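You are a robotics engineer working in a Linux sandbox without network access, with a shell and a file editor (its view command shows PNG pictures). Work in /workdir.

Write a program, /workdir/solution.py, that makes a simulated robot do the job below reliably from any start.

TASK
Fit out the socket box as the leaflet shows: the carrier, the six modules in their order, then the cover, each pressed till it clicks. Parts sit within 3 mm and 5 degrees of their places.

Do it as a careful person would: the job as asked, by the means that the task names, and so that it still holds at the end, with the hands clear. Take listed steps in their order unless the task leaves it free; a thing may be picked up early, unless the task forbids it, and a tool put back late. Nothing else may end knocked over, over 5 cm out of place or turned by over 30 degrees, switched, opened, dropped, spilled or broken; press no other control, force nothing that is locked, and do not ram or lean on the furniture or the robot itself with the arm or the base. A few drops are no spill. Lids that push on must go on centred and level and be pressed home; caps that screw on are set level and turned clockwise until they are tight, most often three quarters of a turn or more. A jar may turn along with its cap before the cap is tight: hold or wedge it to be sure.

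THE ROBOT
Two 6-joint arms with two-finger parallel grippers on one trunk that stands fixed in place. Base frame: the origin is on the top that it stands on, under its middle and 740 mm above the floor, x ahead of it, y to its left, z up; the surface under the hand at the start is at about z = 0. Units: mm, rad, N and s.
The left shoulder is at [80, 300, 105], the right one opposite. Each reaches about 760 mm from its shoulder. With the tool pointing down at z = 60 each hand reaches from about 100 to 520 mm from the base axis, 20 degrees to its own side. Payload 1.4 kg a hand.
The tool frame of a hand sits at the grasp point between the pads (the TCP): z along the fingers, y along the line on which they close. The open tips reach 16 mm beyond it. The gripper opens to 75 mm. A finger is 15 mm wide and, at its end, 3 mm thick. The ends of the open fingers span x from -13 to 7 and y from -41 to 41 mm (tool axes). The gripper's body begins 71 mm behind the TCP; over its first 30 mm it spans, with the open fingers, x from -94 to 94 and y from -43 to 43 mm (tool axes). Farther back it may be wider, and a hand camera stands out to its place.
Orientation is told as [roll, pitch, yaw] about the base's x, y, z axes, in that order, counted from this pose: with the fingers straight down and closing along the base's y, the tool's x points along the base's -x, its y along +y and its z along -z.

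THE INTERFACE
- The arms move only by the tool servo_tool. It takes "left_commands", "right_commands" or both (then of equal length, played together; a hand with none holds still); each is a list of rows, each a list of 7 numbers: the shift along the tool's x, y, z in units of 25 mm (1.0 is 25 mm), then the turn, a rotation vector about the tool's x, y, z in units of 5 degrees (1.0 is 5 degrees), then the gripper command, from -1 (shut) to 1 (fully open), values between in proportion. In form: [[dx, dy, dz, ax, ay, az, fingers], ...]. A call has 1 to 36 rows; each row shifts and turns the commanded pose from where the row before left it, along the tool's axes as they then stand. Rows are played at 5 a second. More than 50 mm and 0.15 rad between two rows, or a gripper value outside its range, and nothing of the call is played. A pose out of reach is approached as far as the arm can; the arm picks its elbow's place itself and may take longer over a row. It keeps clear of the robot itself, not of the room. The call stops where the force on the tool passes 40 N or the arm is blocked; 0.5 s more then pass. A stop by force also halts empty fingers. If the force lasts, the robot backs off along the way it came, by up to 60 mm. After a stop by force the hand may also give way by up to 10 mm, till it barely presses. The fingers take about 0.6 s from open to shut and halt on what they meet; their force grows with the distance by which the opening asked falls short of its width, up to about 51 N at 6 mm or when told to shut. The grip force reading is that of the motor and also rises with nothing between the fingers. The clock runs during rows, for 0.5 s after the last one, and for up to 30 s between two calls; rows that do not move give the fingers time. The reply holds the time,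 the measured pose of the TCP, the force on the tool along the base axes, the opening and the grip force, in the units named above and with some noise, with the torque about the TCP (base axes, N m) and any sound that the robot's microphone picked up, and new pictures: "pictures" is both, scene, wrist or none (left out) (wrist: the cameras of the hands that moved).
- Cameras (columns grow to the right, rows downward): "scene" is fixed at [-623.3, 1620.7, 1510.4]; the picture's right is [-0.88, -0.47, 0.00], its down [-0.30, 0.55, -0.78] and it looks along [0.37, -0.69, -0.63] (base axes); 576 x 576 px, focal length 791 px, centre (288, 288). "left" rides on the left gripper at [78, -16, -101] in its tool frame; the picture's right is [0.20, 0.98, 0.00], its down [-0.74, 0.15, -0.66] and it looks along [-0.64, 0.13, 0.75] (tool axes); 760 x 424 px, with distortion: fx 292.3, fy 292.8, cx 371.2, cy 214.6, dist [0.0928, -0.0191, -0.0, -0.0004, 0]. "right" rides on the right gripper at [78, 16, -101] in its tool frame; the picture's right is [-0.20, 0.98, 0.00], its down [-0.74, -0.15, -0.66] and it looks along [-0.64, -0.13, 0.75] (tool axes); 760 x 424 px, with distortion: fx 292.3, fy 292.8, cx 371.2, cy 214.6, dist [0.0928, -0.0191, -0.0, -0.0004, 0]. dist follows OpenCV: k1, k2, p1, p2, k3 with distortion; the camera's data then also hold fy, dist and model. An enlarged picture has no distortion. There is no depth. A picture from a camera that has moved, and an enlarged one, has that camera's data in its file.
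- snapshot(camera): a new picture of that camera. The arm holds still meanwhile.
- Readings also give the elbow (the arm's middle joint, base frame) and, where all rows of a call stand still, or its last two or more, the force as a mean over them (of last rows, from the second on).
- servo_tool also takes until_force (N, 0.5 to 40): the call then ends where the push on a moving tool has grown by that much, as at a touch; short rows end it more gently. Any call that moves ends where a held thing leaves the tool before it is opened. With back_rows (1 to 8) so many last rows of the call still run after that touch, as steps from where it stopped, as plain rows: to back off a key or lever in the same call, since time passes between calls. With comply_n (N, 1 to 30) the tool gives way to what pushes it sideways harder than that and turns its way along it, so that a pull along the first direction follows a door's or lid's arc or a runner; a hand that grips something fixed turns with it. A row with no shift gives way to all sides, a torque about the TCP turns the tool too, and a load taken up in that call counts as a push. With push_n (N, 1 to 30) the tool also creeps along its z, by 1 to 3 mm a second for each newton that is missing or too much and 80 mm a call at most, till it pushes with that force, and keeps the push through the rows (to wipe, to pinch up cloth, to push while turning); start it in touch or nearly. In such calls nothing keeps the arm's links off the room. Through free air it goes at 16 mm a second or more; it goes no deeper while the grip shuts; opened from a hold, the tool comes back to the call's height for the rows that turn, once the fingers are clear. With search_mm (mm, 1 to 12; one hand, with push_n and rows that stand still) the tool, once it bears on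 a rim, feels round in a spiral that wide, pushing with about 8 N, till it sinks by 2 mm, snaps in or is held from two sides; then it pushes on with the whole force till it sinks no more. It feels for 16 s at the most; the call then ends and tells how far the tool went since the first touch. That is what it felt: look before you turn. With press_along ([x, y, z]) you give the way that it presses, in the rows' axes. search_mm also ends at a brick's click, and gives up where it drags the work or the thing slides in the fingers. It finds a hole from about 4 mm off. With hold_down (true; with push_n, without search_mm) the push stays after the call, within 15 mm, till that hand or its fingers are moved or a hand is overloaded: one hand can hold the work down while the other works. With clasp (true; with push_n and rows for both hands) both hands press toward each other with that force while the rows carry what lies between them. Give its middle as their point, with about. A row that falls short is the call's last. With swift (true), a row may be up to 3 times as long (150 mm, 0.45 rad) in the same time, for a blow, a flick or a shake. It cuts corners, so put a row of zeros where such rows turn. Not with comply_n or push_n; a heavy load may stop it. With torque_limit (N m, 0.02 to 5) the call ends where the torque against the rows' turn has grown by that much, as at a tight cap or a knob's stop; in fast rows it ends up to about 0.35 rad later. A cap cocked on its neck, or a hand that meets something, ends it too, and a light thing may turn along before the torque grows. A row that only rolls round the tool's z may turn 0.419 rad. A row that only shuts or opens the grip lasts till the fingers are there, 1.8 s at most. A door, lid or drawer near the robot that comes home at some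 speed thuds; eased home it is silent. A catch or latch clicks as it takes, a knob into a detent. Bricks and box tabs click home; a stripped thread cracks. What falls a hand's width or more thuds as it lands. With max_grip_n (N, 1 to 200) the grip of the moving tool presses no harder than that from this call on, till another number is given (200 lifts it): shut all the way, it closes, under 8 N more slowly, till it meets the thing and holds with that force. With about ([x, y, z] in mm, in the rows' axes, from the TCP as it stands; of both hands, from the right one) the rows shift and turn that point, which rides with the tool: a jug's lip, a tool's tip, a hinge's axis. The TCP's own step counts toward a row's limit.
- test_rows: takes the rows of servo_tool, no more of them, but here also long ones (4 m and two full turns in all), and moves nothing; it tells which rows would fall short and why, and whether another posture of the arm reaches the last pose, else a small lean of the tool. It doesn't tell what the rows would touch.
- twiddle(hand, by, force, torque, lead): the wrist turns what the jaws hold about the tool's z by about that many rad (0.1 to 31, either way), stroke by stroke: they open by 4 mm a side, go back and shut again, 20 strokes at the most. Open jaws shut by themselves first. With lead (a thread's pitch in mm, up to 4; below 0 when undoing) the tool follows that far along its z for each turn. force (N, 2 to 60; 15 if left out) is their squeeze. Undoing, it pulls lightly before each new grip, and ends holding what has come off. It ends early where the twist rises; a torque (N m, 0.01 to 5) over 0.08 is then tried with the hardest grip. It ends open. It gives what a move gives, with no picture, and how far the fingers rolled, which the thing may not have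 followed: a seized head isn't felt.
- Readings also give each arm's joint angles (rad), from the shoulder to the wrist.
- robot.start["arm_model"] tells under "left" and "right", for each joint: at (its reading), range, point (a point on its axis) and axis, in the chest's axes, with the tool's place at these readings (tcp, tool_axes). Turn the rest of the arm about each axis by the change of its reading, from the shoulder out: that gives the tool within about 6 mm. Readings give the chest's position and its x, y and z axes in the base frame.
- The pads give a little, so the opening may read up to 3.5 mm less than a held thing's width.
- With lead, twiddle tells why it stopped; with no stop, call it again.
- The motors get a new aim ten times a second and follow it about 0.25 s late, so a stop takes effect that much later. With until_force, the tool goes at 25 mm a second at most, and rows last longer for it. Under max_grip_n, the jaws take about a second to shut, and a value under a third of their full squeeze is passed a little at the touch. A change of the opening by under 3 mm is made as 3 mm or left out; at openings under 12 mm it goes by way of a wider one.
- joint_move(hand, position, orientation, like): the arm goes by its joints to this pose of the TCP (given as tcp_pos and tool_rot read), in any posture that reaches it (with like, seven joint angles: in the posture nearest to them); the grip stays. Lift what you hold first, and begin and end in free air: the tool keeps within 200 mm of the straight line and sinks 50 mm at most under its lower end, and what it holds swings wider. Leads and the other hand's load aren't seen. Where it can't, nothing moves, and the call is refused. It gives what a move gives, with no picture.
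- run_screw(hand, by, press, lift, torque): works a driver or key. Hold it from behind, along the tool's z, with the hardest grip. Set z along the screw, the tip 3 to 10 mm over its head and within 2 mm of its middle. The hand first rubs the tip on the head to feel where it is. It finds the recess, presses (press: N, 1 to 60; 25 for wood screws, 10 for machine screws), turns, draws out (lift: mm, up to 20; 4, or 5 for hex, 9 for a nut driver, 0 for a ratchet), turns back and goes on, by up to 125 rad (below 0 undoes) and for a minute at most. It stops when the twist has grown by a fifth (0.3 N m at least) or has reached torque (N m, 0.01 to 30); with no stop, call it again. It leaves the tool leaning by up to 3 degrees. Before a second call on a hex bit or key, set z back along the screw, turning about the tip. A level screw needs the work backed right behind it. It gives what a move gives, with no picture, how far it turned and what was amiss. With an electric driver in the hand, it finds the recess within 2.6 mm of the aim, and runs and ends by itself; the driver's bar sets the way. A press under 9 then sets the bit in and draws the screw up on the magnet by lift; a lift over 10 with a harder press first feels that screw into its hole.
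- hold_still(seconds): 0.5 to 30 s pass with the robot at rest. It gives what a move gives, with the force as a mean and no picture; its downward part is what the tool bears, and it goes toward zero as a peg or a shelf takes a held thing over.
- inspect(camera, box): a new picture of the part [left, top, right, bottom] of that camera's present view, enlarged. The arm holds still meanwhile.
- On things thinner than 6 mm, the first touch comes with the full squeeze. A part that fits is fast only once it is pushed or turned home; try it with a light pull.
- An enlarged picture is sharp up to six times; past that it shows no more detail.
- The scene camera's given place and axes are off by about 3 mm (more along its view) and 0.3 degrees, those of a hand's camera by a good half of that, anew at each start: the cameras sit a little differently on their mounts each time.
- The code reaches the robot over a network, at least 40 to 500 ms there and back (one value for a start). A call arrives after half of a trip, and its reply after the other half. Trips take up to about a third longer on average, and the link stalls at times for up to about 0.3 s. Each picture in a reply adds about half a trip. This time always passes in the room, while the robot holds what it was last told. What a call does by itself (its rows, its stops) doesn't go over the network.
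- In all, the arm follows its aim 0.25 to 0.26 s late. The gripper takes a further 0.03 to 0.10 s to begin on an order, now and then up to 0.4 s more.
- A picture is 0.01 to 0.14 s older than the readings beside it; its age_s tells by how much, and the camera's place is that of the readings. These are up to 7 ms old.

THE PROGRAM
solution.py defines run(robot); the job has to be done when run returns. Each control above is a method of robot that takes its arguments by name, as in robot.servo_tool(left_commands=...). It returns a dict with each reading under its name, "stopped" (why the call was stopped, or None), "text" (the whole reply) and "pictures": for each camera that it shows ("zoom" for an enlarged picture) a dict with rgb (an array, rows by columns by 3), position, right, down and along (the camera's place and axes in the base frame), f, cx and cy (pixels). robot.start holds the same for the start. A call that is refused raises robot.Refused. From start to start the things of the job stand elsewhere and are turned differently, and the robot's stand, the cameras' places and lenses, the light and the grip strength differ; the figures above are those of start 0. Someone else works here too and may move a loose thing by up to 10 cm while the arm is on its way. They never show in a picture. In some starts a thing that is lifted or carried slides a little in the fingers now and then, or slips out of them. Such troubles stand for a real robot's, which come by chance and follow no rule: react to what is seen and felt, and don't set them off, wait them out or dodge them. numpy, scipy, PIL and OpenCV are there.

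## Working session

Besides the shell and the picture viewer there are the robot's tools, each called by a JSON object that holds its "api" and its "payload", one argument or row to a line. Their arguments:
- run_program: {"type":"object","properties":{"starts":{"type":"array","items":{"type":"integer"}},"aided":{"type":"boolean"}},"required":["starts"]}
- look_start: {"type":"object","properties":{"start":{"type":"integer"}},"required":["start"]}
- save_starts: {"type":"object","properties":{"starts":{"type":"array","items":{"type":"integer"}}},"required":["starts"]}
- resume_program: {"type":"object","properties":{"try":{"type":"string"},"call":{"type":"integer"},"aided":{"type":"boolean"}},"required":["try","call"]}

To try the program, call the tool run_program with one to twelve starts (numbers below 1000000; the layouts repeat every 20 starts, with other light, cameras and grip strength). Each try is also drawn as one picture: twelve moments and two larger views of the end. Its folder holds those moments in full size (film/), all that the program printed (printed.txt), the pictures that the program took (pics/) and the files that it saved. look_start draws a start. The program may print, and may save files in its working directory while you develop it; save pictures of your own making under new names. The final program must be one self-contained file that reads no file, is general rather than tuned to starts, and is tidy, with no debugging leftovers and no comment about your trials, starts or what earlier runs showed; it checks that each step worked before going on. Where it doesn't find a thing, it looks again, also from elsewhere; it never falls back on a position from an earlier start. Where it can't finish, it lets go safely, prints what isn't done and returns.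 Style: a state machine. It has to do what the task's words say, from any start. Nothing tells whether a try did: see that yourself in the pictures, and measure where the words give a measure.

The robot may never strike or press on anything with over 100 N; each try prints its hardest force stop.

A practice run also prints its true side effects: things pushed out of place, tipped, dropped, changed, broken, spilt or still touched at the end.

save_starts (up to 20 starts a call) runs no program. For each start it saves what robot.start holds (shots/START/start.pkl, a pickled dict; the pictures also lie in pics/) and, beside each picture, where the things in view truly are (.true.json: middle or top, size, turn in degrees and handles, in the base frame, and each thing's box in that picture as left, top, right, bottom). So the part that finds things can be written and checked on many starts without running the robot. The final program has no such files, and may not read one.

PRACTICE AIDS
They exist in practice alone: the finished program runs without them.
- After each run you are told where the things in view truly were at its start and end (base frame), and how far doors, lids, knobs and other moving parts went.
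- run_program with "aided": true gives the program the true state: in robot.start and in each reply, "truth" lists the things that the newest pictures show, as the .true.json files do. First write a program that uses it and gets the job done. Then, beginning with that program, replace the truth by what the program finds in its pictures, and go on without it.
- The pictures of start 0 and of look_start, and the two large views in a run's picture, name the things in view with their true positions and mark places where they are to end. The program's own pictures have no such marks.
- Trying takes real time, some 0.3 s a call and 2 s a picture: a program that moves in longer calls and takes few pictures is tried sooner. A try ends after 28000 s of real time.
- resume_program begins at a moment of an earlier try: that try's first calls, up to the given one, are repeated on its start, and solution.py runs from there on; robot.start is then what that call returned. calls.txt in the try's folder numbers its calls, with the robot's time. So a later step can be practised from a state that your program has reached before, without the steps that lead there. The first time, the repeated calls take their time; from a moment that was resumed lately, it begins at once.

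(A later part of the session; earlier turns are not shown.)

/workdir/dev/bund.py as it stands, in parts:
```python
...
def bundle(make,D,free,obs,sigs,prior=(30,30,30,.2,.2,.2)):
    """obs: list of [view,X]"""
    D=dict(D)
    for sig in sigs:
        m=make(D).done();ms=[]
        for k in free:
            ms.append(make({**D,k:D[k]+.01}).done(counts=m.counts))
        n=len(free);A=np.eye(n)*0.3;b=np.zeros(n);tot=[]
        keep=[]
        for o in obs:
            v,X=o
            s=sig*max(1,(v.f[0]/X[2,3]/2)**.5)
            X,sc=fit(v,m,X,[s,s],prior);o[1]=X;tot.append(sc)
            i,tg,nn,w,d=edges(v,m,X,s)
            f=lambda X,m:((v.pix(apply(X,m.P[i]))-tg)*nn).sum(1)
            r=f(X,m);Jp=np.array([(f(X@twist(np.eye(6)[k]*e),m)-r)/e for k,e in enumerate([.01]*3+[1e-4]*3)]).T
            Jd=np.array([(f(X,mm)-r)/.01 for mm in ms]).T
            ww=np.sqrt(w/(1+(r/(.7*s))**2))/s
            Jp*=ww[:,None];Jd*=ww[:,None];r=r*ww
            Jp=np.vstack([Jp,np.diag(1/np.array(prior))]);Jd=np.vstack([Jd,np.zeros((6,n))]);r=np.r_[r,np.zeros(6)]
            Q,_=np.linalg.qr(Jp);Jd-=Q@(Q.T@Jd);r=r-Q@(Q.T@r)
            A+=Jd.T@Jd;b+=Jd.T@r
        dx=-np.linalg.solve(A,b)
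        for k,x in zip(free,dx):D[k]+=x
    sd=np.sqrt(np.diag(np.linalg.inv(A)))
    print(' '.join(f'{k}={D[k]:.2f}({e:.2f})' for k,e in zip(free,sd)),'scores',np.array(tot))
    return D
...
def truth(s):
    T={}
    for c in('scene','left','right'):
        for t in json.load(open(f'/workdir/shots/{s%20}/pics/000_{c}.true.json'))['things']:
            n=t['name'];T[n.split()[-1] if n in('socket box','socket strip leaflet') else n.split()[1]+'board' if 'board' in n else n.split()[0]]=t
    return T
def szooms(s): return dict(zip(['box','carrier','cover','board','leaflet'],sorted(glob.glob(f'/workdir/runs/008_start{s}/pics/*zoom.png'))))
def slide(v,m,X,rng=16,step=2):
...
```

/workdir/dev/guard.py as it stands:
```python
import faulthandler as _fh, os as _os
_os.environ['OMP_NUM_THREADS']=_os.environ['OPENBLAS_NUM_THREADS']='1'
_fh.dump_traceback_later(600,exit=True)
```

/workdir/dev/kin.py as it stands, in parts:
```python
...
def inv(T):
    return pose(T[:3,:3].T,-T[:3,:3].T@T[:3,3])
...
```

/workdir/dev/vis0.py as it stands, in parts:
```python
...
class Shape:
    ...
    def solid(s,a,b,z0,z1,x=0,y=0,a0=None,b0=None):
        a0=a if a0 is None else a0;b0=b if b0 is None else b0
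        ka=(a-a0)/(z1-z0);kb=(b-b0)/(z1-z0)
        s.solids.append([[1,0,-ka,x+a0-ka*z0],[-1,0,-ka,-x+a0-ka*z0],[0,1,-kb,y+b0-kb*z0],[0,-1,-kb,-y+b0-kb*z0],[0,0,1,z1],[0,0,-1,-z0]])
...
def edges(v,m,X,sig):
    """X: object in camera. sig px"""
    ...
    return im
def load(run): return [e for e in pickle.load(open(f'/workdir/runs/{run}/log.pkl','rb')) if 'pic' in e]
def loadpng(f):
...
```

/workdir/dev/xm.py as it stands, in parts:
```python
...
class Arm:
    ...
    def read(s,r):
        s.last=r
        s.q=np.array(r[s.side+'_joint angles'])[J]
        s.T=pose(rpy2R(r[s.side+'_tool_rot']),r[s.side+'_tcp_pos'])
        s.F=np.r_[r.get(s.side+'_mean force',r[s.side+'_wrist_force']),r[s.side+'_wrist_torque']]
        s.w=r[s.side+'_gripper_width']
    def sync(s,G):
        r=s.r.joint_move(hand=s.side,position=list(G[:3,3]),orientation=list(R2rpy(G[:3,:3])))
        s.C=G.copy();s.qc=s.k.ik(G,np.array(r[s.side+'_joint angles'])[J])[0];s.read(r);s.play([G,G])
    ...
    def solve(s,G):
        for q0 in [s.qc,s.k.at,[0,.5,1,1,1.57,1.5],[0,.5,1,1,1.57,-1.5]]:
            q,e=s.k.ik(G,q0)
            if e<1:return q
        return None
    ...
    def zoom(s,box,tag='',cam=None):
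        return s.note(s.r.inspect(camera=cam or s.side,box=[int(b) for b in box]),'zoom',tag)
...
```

View /tmp/m.png

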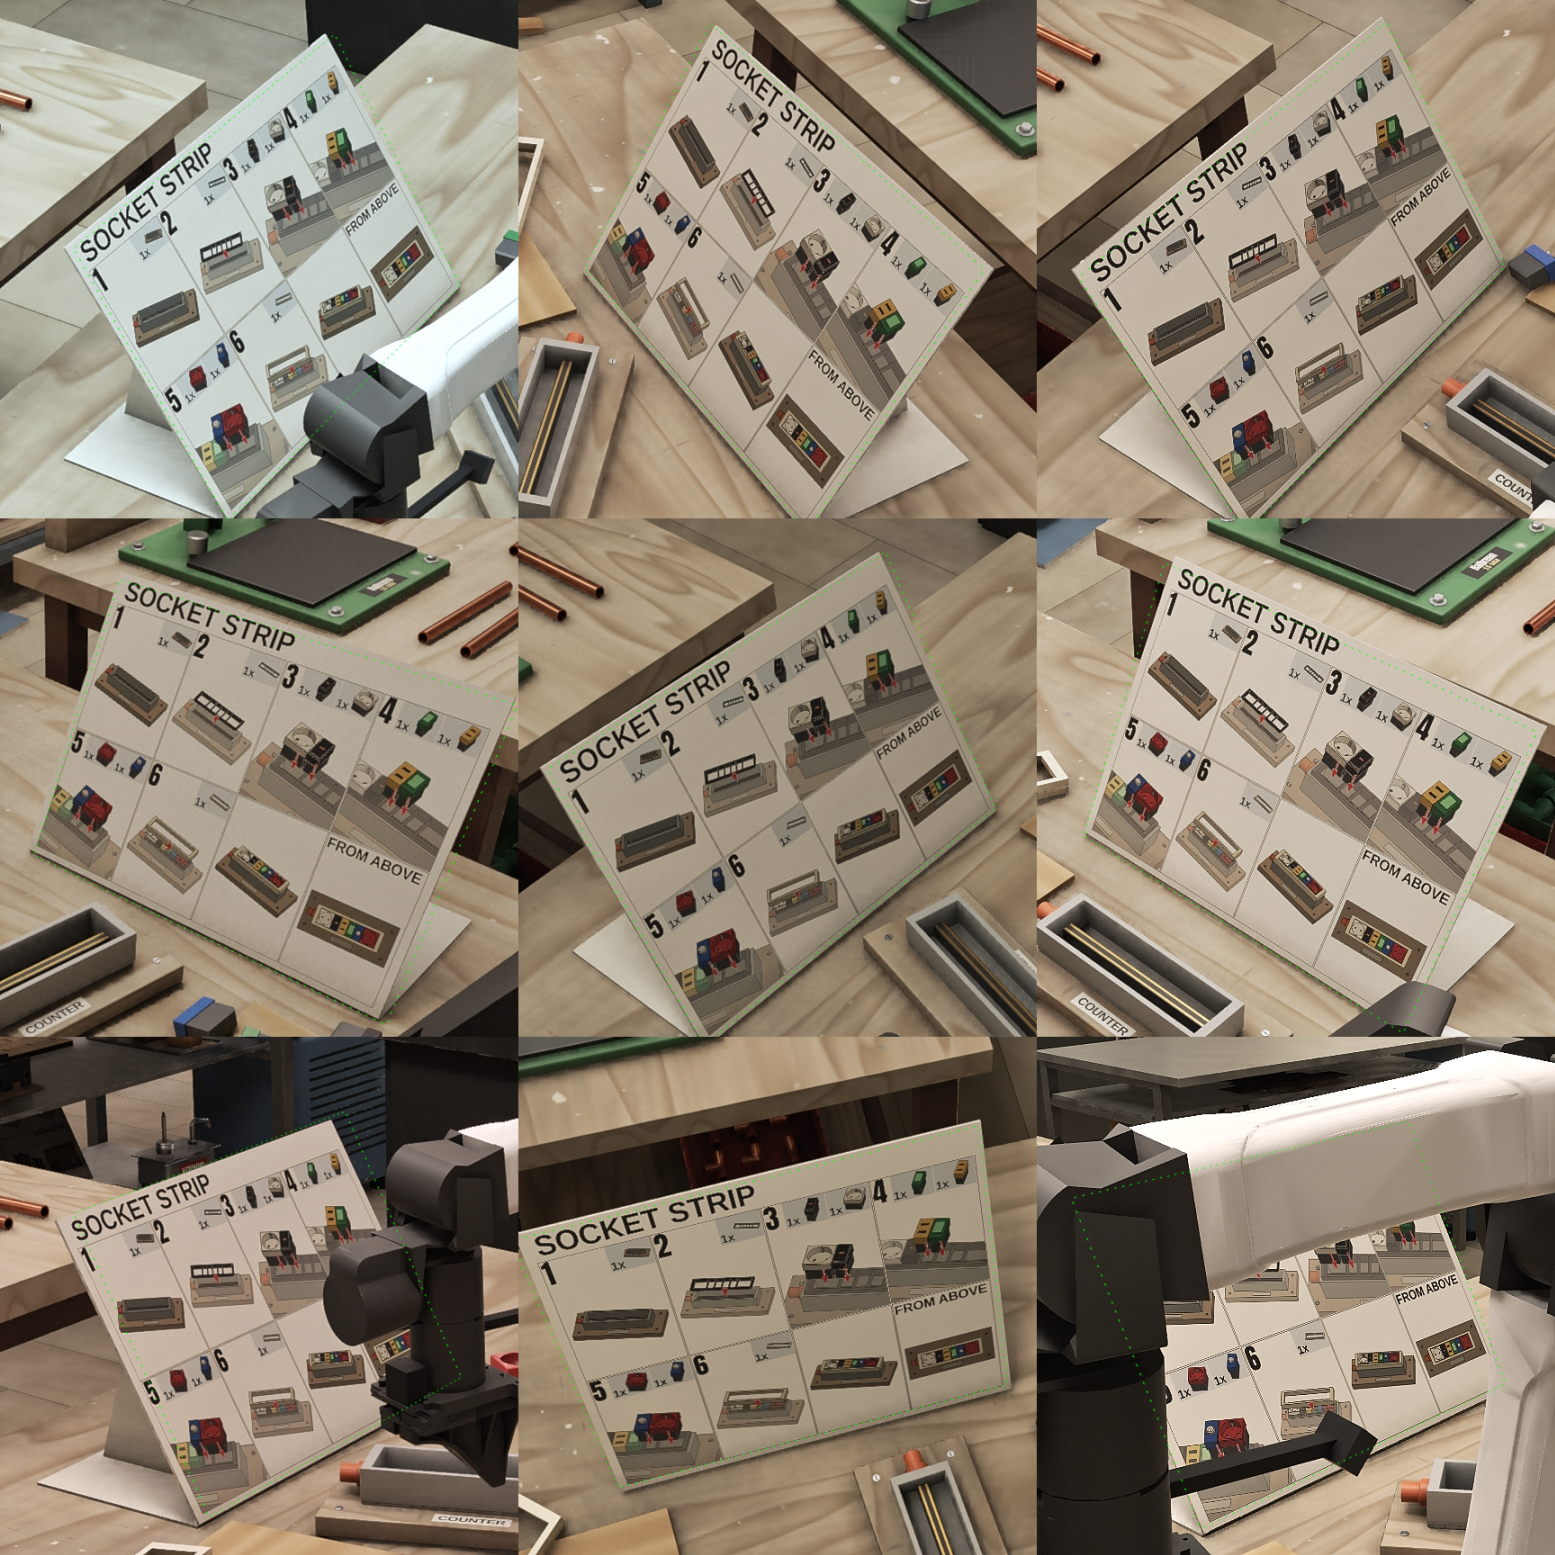

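```bash
mkdir -p /workdir/src; cd /workdir/src; cat > p0_geom.py <<'E'
"""Fits out the socket box: the carrier, the six modules in the leaflet's order, the cover.

Things are found by fitting edge models to the pictures. The box serves as the target on
which both arms are calibrated. A planner picks grasps, and where needed stands a part up
or passes it to the other arm by way of the table. Each part is steered over its place by
the hand camera and pressed till it clicks. Units are mm and rad; poses are 4 x 4 matrices.
"""
from itertools import product

import cv2
import numpy as np
from scipy.spatial.transform import Rotation

# ---------------------------------------------------------------- geometry

EX, EY, EZ = np.eye(3)
DEG = np.pi / 180
DOWN = np.diag([-1.0, 1.0, -1.0])
CORNERS = np.array(list(product((-1.0, 1.0), repeat=3)))


def turn(vector):
    return cv2.Rodrigues(np.asarray(vector, float))[0]


def turn_of(matrix):
    return Rotation.from_matrix(matrix[..., :3, :3]).as_rotvec()


def turns(axis, angles):
    """A stack of rotation matrices about the axis with that index."""
    i, j = (axis + 1) % 3, (axis + 2) % 3
    out = np.zeros(np.shape(angles) + (3, 3))
    out[..., axis, axis] = 1
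    out[..., i, i] = out[..., j, j] = np.cos(angles)
    out[..., j, i] = np.sin(angles)
    out[..., i, j] = -out[..., j, i]
    return out


def pose(rotation=np.eye(3), position=(0, 0, 0)):
    lead = np.broadcast_shapes(np.shape(rotation)[:-2], np.shape(position)[:-1])
    out = np.zeros(lead + (4, 4))
    out[..., :3, :3], out[..., :3, 3], out[..., 3, 3] = rotation, position, 1
    return out


def shift(x=0.0, y=0.0, z=0.0):
    return pose(position=(x, y, z))


def flat_pose(x, y, z, yaw):
    return pose(turns(2, yaw), (x, y, z))


def inverse(T):
    back = np.swapaxes(T[..., :3, :3], -1, -2)
    return pose(back, -(back @ T[..., :3, 3:])[..., 0])


def carry(T, points):
    """The points moved by a pose, or by each of a stack of poses."""
    offset = T[..., :3, 3] if np.ndim(points) == 1 else T[..., None, :3, 3]
    return points @ np.swapaxes(T[..., :3, :3], -1, -2) + offset


def nudged(T, step, centre=np.zeros(3)):
    """T shifted and turned by a step in its own axes, about a point of its own."""
    rotation = turn(step[3:])
    return T @ pose(rotation, step[:3] + centre - rotation @ centre)


def step_between(A, B, centre=np.zeros(3)):
    """The step that nudges A to B."""
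    D = inverse(A) @ B
    return np.concatenate([carry(D, centre) - centre, turn_of(D)], -1)


def length(vectors):
    return np.linalg.norm(vectors, axis=-1)


def unit(vectors):
    return vectors / np.maximum(length(vectors), 1e-9)[..., None]


def yaw_of(T):
    return np.arctan2(T[1, 0], T[0, 0])


def tilt_of(T):
    return np.arccos(np.clip(T[2, 2], -1, 1))


E
cat > p1_shapes.py <<'E'
# ---------------------------------------------------------------- shapes of the things

class Shape:
    """Edges to fit, blocks that hide them or can be hit, and spots of a known paint."""

    def __init__(self):
        self.lines, self.blocks, self.spots = [], [], []

    def line(self, a, b):
        self.lines.append((np.array(a, float), np.array(b, float)))

    def loop(self, points):
        for a, b in zip(points, np.roll(points, 1, axis=0)):
            self.line(a, b)

    def rect(self, a, b, z, x=0.0, y=0.0):
        self.loop([(x + i * a, y + j * b, z) for i, j in ((1, 1), (-1, 1), (-1, -1), (1, -1))])

    def circle(self, radius, z, x=0.0, y=0.0, sides=24):
        angles = np.arange(sides) * 2 * np.pi / sides
        radius /= np.cos(np.pi / sides)
        self.loop([(x + radius * np.cos(t), y + radius * np.sin(t), z) for t in angles])

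    def posts(self, a, b, low, high, inset=0.0):
        for i, j in product((1, -1), repeat=2):
            self.line((i * (a - inset), j * (b - inset), low), (i * a, j * b, high))

    def block(self, a, b, low, high, x=0.0, y=0.0):
        self.blocks.append((x, y, (low + high) / 2, a, b, (high - low) / 2))

    def ring(self, a, b, inner_a, inner_b, low, high):
        for side in (1, -1):
            self.block(a, (b - inner_b) / 2, low, high, y=side * (b + inner_b) / 2)
            self.block((a - inner_a) / 2, b, low, high, x=side * (a + inner_a) / 2)

    def paint(self, colour, xs, ys, zs):
        self.spots += [(colour, point) for point in product(xs, ys, zs)]

    def add(self, other, offset):
        self.lines += [(a + offset, b + offset) for a, b in other.lines]
        self.blocks += [(*(block[:3] + offset), *block[3:]) for block in other.solid]

    def finish(self, spacing):
        counts = [max(1, int(length(b - a) / spacing)) for a, b in self.lines]
        self.points = np.array([a + (b - a) * (k + 0.5) / n
                                for (a, b), n in zip(self.lines, counts) for k in range(n)])
        self.tangents = np.repeat([unit(b - a) for a, b in self.lines], counts, axis=0)
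        self.solid = np.array(self.blocks)
        low = (self.solid[:, :3] - self.solid[:, 3:]).min(0)
        high = (self.solid[:, :3] + self.solid[:, 3:]).max(0)
        self.centre, self.half = (low + high) / 2, (high - low) / 2
        self.radius = length(self.half)
        self.corners = self.centre + CORNERS * self.half
        self.spot_paints = np.array([PAINTS.index(c) for c, _ in self.spots], int)
        self.spot_points = np.array([p for _, p in self.spots], float).reshape(-1, 3)
        return self

    def hides(self, points, eye):
        """Which of the points lie behind a block, seen from the eye."""
        rays = unit(eye - points)
        rays = np.where(np.abs(rays) < 1e-9, 1e-9, rays)[:, None]
        middle = (self.solid[:, :3] - points[:, None]) / rays
        reach = (self.solid[:, 3:] - 0.02) / np.abs(rays)
        enter, leave = (middle - reach).max(2), (middle + reach).min(2)
        return (leave > np.maximum(enter, 0) + 0.25).any(1)


PAINTS = ['dark', 'white', 'red', 'yellow', 'green', 'blue', 'orange']
RIM, CARRIER_TOP, COVER_TOP, BOARD_TOP = 58.0, 14.0, 19.0, 9.0
CAP_FOOT, CAP_TOP, CAP_HALF = 26.0, 38.0, 22.5
LEAFLET_LEAN = 62 * DEG


def box_shape(zb=16.5, a=105, b=30, ai=95.3, bi=24.7, y1=2.1, y2=5, zr=40.6, la=34, lb=8.4, ly=-45.5):
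    s = Shape()
    s.block(140, 60, 0, zb)
    s.rect(140, 60, zb)
    s.posts(140, 60, 0, zb)
    s.ring(a, b, ai, bi, zb, RIM)
    s.rect(a, b, RIM)
    s.rect(ai, bi, RIM)
    s.rect(a, b, zb)
    s.posts(a, b, zb, RIM)
    for y in (y1, y2, -y1, -y2):
        s.line((-ai, y, zr), (ai, y, zr))
    s.rect(la, lb, zb, y=ly)
    s.paint('orange', (-110, -116, -122), (-3, 3), (40,))
    return s.finish(4)


def carrier_shape(a=98.5, b=26, ai=92, bi=21.5, sa=94, sb=23, zf=6, rib=1.2, zt=CARRIER_TOP):
    s = Shape()
    s.ring(a, b, ai, bi, zf, CARRIER_TOP)
    s.ring(sa, sb, ai, bi, 0, zf)
    for rect in ((a, b, CARRIER_TOP), (a, b, zf), (ai, bi, CARRIER_TOP), (ai, bi, 0), (sa, sb, 0)):
        s.rect(*rect)
    s.posts(a, b, zf, CARRIER_TOP)
    for x in np.arange(-2, 3) * 23.5:
        s.block(rib, bi, zf, zt, x=x)
        for side, z in product((rib, -rib), (zf, zt)):
            s.line((x + side, -bi, z), (x + side, bi, z))
        s.paint('dark', (x,), (-12, 0, 12), (zt,))
    s.paint('dark', np.linspace(-90, 90, 10), (-23.7, 23.7), (CARRIER_TOP,))
    s.paint('dark', (-95, 95), (-12, 0, 12), (CARRIER_TOP,))
    return s.finish(3)


def cover_shape(a=105, b=30, ai=93.5, bi=23.3, sa=100, sb=27, zf=11):
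    s = Shape()
    s.ring(a, b, ai, bi, zf, COVER_TOP)
    s.ring(a, b, sa, sb, 0, zf)
    for rect in ((a, b, COVER_TOP), (a, b, 0), (ai, bi, COVER_TOP), (ai, bi, zf), (sa, sb, 0)):
        s.rect(*rect)
    s.posts(a, b, 0, COVER_TOP)
    s.paint('white', np.linspace(-95, 95, 10), (-26.5, 26.5), (COVER_TOP,))
    s.paint('white', (-99, 99), (-14, 0, 14), (COVER_TOP,))
    return s.finish(3)


def module_shape(colour, half, cx=0.25, cy=0.25, cz=0.25, bx=1.75, by=1.8, zh=3, inset=2, zc=CAP_FOOT, bowl=19, top=CAP_TOP):
    s = Shape()
    a, b, body_a, body_b = half - cx, CAP_HALF - cy, half - bx, CAP_HALF - by
    s.block(a, b, zc, CAP_TOP - cz)
    s.rect(a, b, zc)
    s.rect(a, b, CAP_TOP - cz)
    s.posts(a, b, zc, CAP_TOP - cz)
    s.block(body_a, body_b, zh, zc)
    s.rect(body_a, body_b, zh)
    s.posts(body_a, body_b, zh, zc)
    s.block(body_a - inset, body_b - inset, 0, zh)
    s.rect(body_a - inset, body_b - inset, 0)
    s.posts(body_a, body_b, 0, zh, inset)
    if half == CAP_HALF:
        s.circle(bowl, top)
    across, along = np.array([-0.5, 0.5]) * a, (-14, 0, 14)
    s.paint(colour, (-a, a), along, (30, 34))
    s.paint(colour, across, (-b, b), (32,))
    s.paint(colour, (-0.8 * a, 0.8 * a), (-18, 18), (CAP_TOP,))
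    s.paint('dark', (-body_a, body_a), along, (7, 15))
    s.paint('dark', across, (-body_b, body_b), (11,))
    s.paint('dark', across, (-10, 10), (0,))
    return s.finish(2.5)


def board_shape(a, b):
    s = Shape()
    s.block(a, b, 0, BOARD_TOP)
    s.rect(a, b, BOARD_TOP)
    return s.finish(6)


E
cat > p2_vision.py <<'E'
# ---------------------------------------------------------------- pictures and edge fitting

def sample(image, pixels, border=cv2.BORDER_REPLICATE):
    """The image read between its pixels, at an array of (column, row) pairs."""
    grid = np.asarray(pixels, np.float32)
    values = cv2.remap(image, grid.reshape(len(grid), -1, 2), None, cv2.INTER_LINEAR, borderMode=border)
    return values.reshape(grid.shape[:-1] + image.shape[2:])


def edge_field(image, blocked):
    """Edge strength (0 to 1) times the cosine and sine of twice the edge's angle."""
    log = np.log(image + 20)
    gx, gy = cv2.Sobel(log, -1, 1, 0) / 8, cv2.Sobel(log, -1, 0, 1) / 8
    xx, yy, xy = (gx * gx).sum(2), (gy * gy).sum(2), (gx * gy).sum(2)
    field = np.dstack([yy - xx, -2 * xy]) / (xx + yy + 0.05 ** 2)[..., None]
    field[cv2.dilate(blocked, np.ones((3, 3), np.uint8)) > 0] = 0
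    return field


def doubled(tangents):
    angle = 2 * np.arctan2(tangents[:, 1], tangents[:, 0])
    return np.c_[np.cos(angle), np.sin(angle)].astype(np.float32)


class View:
    """A picture, its lens, the camera's pose, and the pixels that something nearer blocks."""

    def __init__(self, rgb, focal, centre, radial, camera):
        self.image = cv2.GaussianBlur(rgb.astype(np.float32), (0, 0), 0.7)
        self.focal, self.centre, self.radial = np.array(focal), np.array(centre), radial
        self.camera = camera
        self.size = np.array(rgb.shape[1::-1])
        self.blocked = np.zeros(rgb.shape[:2], np.uint8)
        self.wood = np.median(self.image[::8, ::8].reshape(-1, 3), axis=0)

    @classmethod
    def of(cls, picture):
        u, _, vt = np.linalg.svd(np.c_[picture['right'], picture['down'], picture['along']])
        return cls(picture['rgb'], (picture['f'], picture.get('fy', picture['f'])),
                   (picture['cx'] - 0.5, picture['cy'] - 0.5), picture.get('dist', (0, 0))[:2],
                   pose(u @ vt, picture['position']))

    def project(self, points):
        """Pixels of points given in the camera's axes."""
        flat = points[..., :2] / np.maximum(points[..., 2:], 1)
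        r2 = np.minimum((flat * flat).sum(-1, keepdims=True), 3)
        return self.centre + self.focal * flat * (1 + self.radial[0] * r2 + self.radial[1] * r2 * r2)

    def pixels(self, points):
        return self.project(carry(inverse(self.camera), points))

    def rays(self, pixels):
        flat = bent = (pixels - self.centre) / self.focal
        for _ in range(6 if self.radial[0] else 0):
            r2 = (flat * flat).sum(-1, keepdims=True)
            flat = bent / (1 + self.radial[0] * r2 + self.radial[1] * r2 * r2)
        return np.concatenate([flat, np.ones_like(flat[..., :1])], -1)

    def shows(self, pixels):
        inside = ((pixels > 3) & (pixels < self.size - 4)).all(-1)
        column, row = pixels[inside].round().astype(int).T
        inside[inside] = self.blocked[row, column] == 0
        return inside

    def grain(self, point):
        """About how many mm a pixel covers at that point."""
        return max(carry(inverse(self.camera), point)[2], 30) / self.focal[0]

    def block(self, hulls, margin):
        """Blocks what lies behind convex things, each given by its corners."""
        for corners in hulls:
            grown = (corners[:, None] + CORNERS * margin).reshape(-1, 3)
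            local = carry(inverse(self.camera), grown)
            if local[:, 2].min() > 5:
                outline = cv2.convexHull(np.clip(self.project(local), -2e4, 2e4).astype(np.int32))
                cv2.fillConvexPoly(self.blocked, outline, 1)

    def patch(self, point, radius, grain):
        """The surroundings of a point, as a camera aimed at it would see them."""
        offset = carry(inverse(self.camera), point)
        aim = turn(unit(np.cross(EZ, offset)) * np.arccos(unit(offset)[2]))
        half, focal = int(radius / grain), length(offset) / grain
        steps = np.arange(-half, half + 1) / focal
        rays = np.dstack([*np.meshgrid(steps, steps), np.ones((2 * half + 1,) * 2)]) @ aim.T
        source = self.project(rays * 1000)
        shrink = grain / self.grain(point)
        image = cv2.GaussianBlur(self.image, (0, 0), 0.4 * shrink) if shrink > 1.5 else self.image
        out = View(sample(image, source), (focal, focal), (half, half), (0, 0), self.camera @ pose(aim))
        out.blocked, out.wood = (~self.shows(source)).astype(np.uint8), self.wood
        return out


class Fit:
    """A shape's pose as seen in a view, with how well and how much of it was seen."""

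    def __init__(self, view, shape, placed, prior, reaches, spots=True):
        self.view, self.shape = view, shape
        weight = np.diag(np.asarray(prior, float) ** -2) if np.ndim(prior) == 1 else prior
        grain = view.grain(carry(placed, shape.centre))
        self.pose = placed
        for reach in reaches:
            reach = max(reach / grain, 0.9)
            self.match(reach)
            for _ in range(3):
                misses, jacobian = self.misses()
                trust = 0.3 * self.strength / (misses ** 2 + (0.5 * reach) ** 2)
                self.information = jacobian.T @ (jacobian * trust[:, None])
                pull = jacobian.T @ (trust * misses) + weight @ step_between(placed, self.pose, shape.centre)
                self.pose = nudged(self.pose, -np.linalg.solve(self.information + weight, pull), shape.centre)
        support = self.strength * np.exp(-0.5 * (self.misses()[0] / reach) ** 2)
        self.edges = float(support.sum() / (len(support) + 3))
        self.paint = self.paint_match() if spots else 0.0

    def match(self, reach):
        """Finds the picture's edge next to each visible point of the shape's edges."""
        view, shape = self.view, self.shape
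        local = inverse(view.camera) @ self.pose
        open_to_eye = ~shape.hides(shape.points, inverse(local)[:3, 3])
        points = carry(local, shape.points)
        seen = open_to_eye & (points[:, 2] > 20) & view.shows(view.project(points))
        self.seen = seen.sum() / max(open_to_eye.sum(), 1)
        self.points, self.index, points = shape.points[seen], np.nonzero(seen)[0], points[seen]
        self.strength, self.planes = np.zeros(0), np.zeros((0, 3))
        if not seen.any():
            return
        pixels = view.project(points)
        tangents = view.project(points + shape.tangents[seen] @ local[:3, :3].T) - pixels
        normals = unit(tangents) @ [[0, 1], [-1, 0]]
        offsets = np.arange(-int(2.5 * reach + 2), int(2.5 * reach + 2) + 1)
        grid = (pixels[:, None, None] + offsets[:, None, None] * normals[:, None, None]
                + np.linspace(-1, 1, 5)[:, None] * tangents[:, None, None])
        profile = sample(view.image, grid).mean(2)
        slope, offsets = length(profile[:, 2:] - profile[:, :-2]) / 2, offsets[1:-1]
        contrast = slope / (profile[:, 1:-1].mean(2) + 20)
        strength = contrast / (contrast + 0.04) * (contrast > 0.008)
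        peak = np.pad((slope[:, 1:-1] >= slope[:, 2:]) & (slope[:, 1:-1] > slope[:, :-2]), ((0, 0), (1, 1)))
        merit = peak * strength * np.exp(-0.5 * (offsets / reach) ** 2)
        rows, best = np.arange(len(pixels)), np.clip(merit.argmax(1), 1, len(offsets) - 2)
        before, at, after = (slope[rows, best + k] for k in (-1, 0, 1))
        fine = np.clip(0.5 * (before - after) / np.minimum(before - 2 * at + after, -1e-6), -0.5, 0.5)
        found = pixels + (offsets[best] + fine)[:, None] * normals
        planes = unit(np.cross(view.rays(found), view.rays(found + unit(tangents))))
        per_pixel = np.abs((planes * (view.rays(found + normals) - view.rays(found))).sum(1)) * points[:, 2]
        self.planes = planes / np.maximum(per_pixel, 1e-3)[:, None]
        self.strength = np.where(merit[rows, best] > 0, strength[rows, best], 0)

    def misses(self):
        """Distances in pixels from the matched edges, and how a nudge changes them."""
        local = inverse(self.view.camera) @ self.pose
        normals = self.planes @ local[:3, :3]
        return ((carry(local, self.points) * self.planes).sum(1),
                np.c_[normals, np.cross(self.points - self.shape.centre, normals)])

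    def paint_match(self):
        """How well the visible spots show their paints; the worst paint counts the most."""
        shape = self.shape
        pixels = self.view.pixels(carry(self.pose, shape.spot_points))
        eye = carry(inverse(self.pose), self.view.camera[:3, 3])
        seen = self.view.shows(pixels) & ~shape.hides(shape.spot_points, eye)
        if not seen.any():
            return 0.0
        paints = shape.spot_paints[seen]
        shown = paint_shares(sample(self.view.image, pixels[seen]), self.view.wood)[np.arange(len(paints)), paints]
        return float(0.5 * shown.mean() + 0.5 * min(shown[paints == p].mean() for p in set(paints)))


def paint_shares(rgb, wood):
    return np.ones(rgb.shape[:-1] + (len(PAINTS),), np.float32)


def slide(view, shape, guesses, radius, grain, keep, paint_weight=1.0):
    """Slides each guess over the picture; gives the best few, each where it fits best."""
    middle = carry(guesses[0], shape.centre)
    patch = view.patch(middle, 1.25 * shape.radius + radius, grain)
    maps = np.dstack([edge_field(patch.image, patch.blocked),
                      paint_shares(patch.image, patch.wood) * (patch.blocked == 0)[..., None]])
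    span = int(radius / grain)
    maps = np.pad(cv2.GaussianBlur(maps, (0, 0), 1.3), ((span, span), (span, span), (0, 0)))
    windows = np.lib.stride_tricks.sliding_window_view(maps.transpose(2, 0, 1), (2 * span + 1,) * 2, (1, 2))
    windows = windows[..., ::2, ::2]
    thin = slice(None, None, max(1, len(shape.points) // 160))
    points, tangents = shape.points[thin], shape.tangents[thin]
    found = []
    for guess in guesses:
        local = inverse(patch.camera) @ guess
        eye = inverse(local)[:3, 3]
        seen = ~shape.hides(points, eye)
        pixels = patch.project(carry(local, points[seen]))
        angles = doubled(patch.project(carry(local, points[seen] + tangents[seen])) - pixels)
        column, row = np.clip(pixels.round(), 0, patch.size - 1).astype(int).T
        score = np.einsum('nc,cnij->ij', angles, windows[:2, row, column]) / len(row)
        if paint_weight and shape.spots:
            seen = ~shape.hides(shape.spot_points, eye)
            pixels = patch.project(carry(local, shape.spot_points[seen]))
            column, row = np.clip(pixels.round(), 0, patch.size - 1).astype(int).T
            score += paint_weight * 0.4 * windows[2 + shape.spot_paints[seen], row, column].mean(0)
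        down, right = (np.array(np.unravel_index(score.argmax(), score.shape)) * 2 - span) / patch.focal
        found.append((score.max(), patch.camera @ pose(turn((-down, right, 0))) @ local))
    found.sort(key=lambda entry: -entry[0])
    return [placed for _, placed in found[:keep]]


E
cat > /workdir/dev/lib.py <<'E'
import os,glob,json,pickle,time,sys
os.environ['OMP_NUM_THREADS']=os.environ['OPENBLAS_NUM_THREADS']='1'
for _f in sorted(glob.glob('/workdir/src/p*.py')): exec(compile(open(_f).read(),_f,'exec'))
cv2.setNumThreads(1)
np.set_printoptions(precision=2,suppress=True,linewidth=190)
LAY=[0,1,2,6,7,9,11,12,13,19]
def truth(s):
    T={}
    for c in('scene','left','right'):
        for t in json.load(open(f'/workdir/shots/{s%20}/pics/000_{c}.true.json'))['things']:
            n=t['name'];T[n.split()[-1] if n in('socket box','socket strip leaflet') else n.split()[1]+'board' if 'board' in n else n.split()[0]]=t
    return T
def szooms(s): return dict(zip(['box','carrier','cover','board','leaflet'],sorted(glob.glob(f'/workdir/runs/008_start{s}/pics/*zoom.png'))))
def loadpic(f):
    p=json.load(open(f[:-4]+'.json'));p['rgb']=cv2.imread(f)[:,:,::-1].copy();return p
def loadpng(f): return View.of(loadpic(f))
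def bgr(v,sc=1): return cv2.resize(np.clip(v.image[:,:,::-1],0,255).astype(np.uint8),None,fx=sc,fy=sc,interpolation=cv2.INTER_CUBIC if sc>=1 else cv2.INTER_AREA)
def draw(v,m,T,sc=1,im=None,col=(0,255,0)):
    if im is None: im=bgr(v,sc)
    X=inverse(v.camera)@T
    ok=~m.hides(m.points,inverse(X)[:3,3])
    for p,d in zip(m.points[ok],m.tangents[ok]):
        P=carry(X,np.array([p-d*.7,p+d*.7]))
        if P[0,2]<20:continue
        a,b=(v.project(P)+.5)*sc-.5
        if abs(a).max()<5000: cv2.line(im,tuple((a*16).astype(int)),tuple((b*16).astype(int)),col,1,cv2.LINE_AA,4)
    return im
def label(im,t,y=14): cv2.putText(im,t,(3,y),0,0.45,(0,0,0),3);cv2.putText(im,t,(3,y),0,0.45,(0,255,255),1);return im
def grid(ims,cols):
    h=max(i.shape[0] for i in ims);w=max(i.shape[1] for i in ims);m=np.zeros((-(-len(ims)//cols)*h,cols*w,3),np.uint8)
    for k,i in enumerate(ims):m[k//cols*h:k//cols*h+i.shape[0],k%cols*w:k%cols*w+i.shape[1]]=i
    return m
def loadlog(run):
    L=[e for e in pickle.load(open(f'/workdir/runs/{run}/log.pkl','rb')) if 'pic' in e]
    for e in L:e['pic']['rgb']=cv2.imdecode(e['pic']['rgb'],1)
    return L
def bundle(make,D,obs,reaches,prior=(30,30,30,.2,.2,.2),quiet=False):
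    """obs: [view,pose]; fits the dims in D"""
    D=dict(D);free=list(D);n=len(free)
    for reach in reaches:
        m=make(**D);dP=[]
        cnt=None
        ends=lambda m:np.array(m.lines)
        E0=ends(m);sp=None
        # per-point line index and fraction
        li=[];fr=[];k=0
        for j,(a,b) in enumerate(m.lines):
            c=1
            t=(m.points[k]-a)@(b-a)/((b-a)@(b-a));c=int(round(.5/t))
            li+=[j]*c;fr+=[(i+.5)/c for i in range(c)];k+=c
        li=np.array(li);fr=np.array(fr)[:,None]
        for k in free:
            dE=(ends(make(**{**D,k:D[k]+.001}))-E0)/.001;dP.append(dE[li,0]*(1-fr)+dE[li,1]*fr)
        dP=np.array(dP);A=np.eye(n)*.3;b=np.zeros(n);sc=[]
        for o in obs:
            f=Fit(o[0],m,o[1],prior,[reach,reach],False);o[1]=f.pose;sc.append(f.edges)
            r,Jp=f.misses();Jd=(dP[:,f.index]*Jp[:,:3]).sum(2).T
            s=max(reach/o[0].grain(f.pose[:3,3]),.9);w=np.sqrt(f.strength/(1+(r/(.7*s))**2))/s
            Jp=np.vstack([Jp*w[:,None],np.diag(1/np.array(prior))]);Jd=np.vstack([Jd*w[:,None],np.zeros((6,n))]);r=np.r_[r*w,np.zeros(6)]
            Q,_=np.linalg.qr(Jp);Jd-=Q@(Q.T@Jd);r=r-Q@(Q.T@r);A+=Jd.T@Jd;b+=Jd.T@r
        for k,x in zip(free,-np.linalg.solve(A,b)):D[k]+=x
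    sd=np.sqrt(np.diag(np.linalg.inv(A)))
    print(' '.join(f'{k}={D[k]:.2f}({e:.2f})' for k,e in zip(free,sd)),'scores',np.percentile(sc,[0,10,50,90]))
    return D
E
cat > /tmp/g.py <<'E'
import sys;sys.path.insert(0,'/workdir/dev')
from lib import *
def leaf(L=297,an=62,w=210):
    s=Shape();P=lambda u,t:np.array([u,-96+t*np.cos(an*DEG),2+t*np.sin(an*DEG)])
    s.block(210,96,-2,-1)
    s.loop([P(-w,0),P(w,0),P(w,L),P(-w,L)])
    return s.finish(5)
m=leaf();ims=[]
for s in LAY:
    t=truth(s)['leaflet'];v=loadpng(szooms(s)['leaflet']);T0=flat_pose(*t['centre'][:2],0,t['yaw']*DEG)
    T=slide(v,m,[T0],30,1.5,1)[0]
    f=Fit(v,m,T,(30,30,30,.1,.1,.1),[4,3,2,1,1],False)
    print(s,f.edges,step_between(T0,f.pose)*[1,1,1,57,57,57])
    u,tt=np.meshgrid(np.arange(-220,220,.6),np.arange(310,-10,-.6))
    P=np.dstack([u,-96+tt*np.cos(62*DEG),2+tt*np.sin(62*DEG)])
    im=sample(v.image,v.pixels(carry(f.pose,P)))[:,:,::-1].astype(np.uint8).copy()
    if s in(2,6,9,12):ims.append(im)
cv2.imwrite('/tmp/m.png',grid(ims,2))
E
python3 /tmp/g.py
```

```text
0 0.6382432420352194 [ 7.95  8.3  -5.89 -1.73 -0.23 -0.04]
1 0.650203813736076 [ -7.16   2.32 -14.16  -1.64   0.55   0.72]
2 0.7284306994214489 [ 7.71  6.7  -0.94 -1.36 -0.54 -0.61]
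6 0.6553870358308963 [ -1.7  -10.36   9.26  -2.52  -0.25  -0.95]
7 0.6774091090793251 [ 4.87  8.14 -5.97 -1.32 -0.6  -0.74]
9 0.495999216736385 [ 5.18  2.81  0.67  0.15 -0.41 -0.94]
11 0.739750282195229 [-31.17 -12.78   2.05  -1.9    0.52   0.3 ]
12 0.7676644146847224 [ 3.01 -1.09  2.98 -1.38  0.02  0.03]
13 0.3876823743233855 [-4.76 -0.21  3.55  0.65  0.24  0.66]
19 0.7475743331896972 [-0.4  -2.67  6.15 -1.29 -0.27 -0.57]
```

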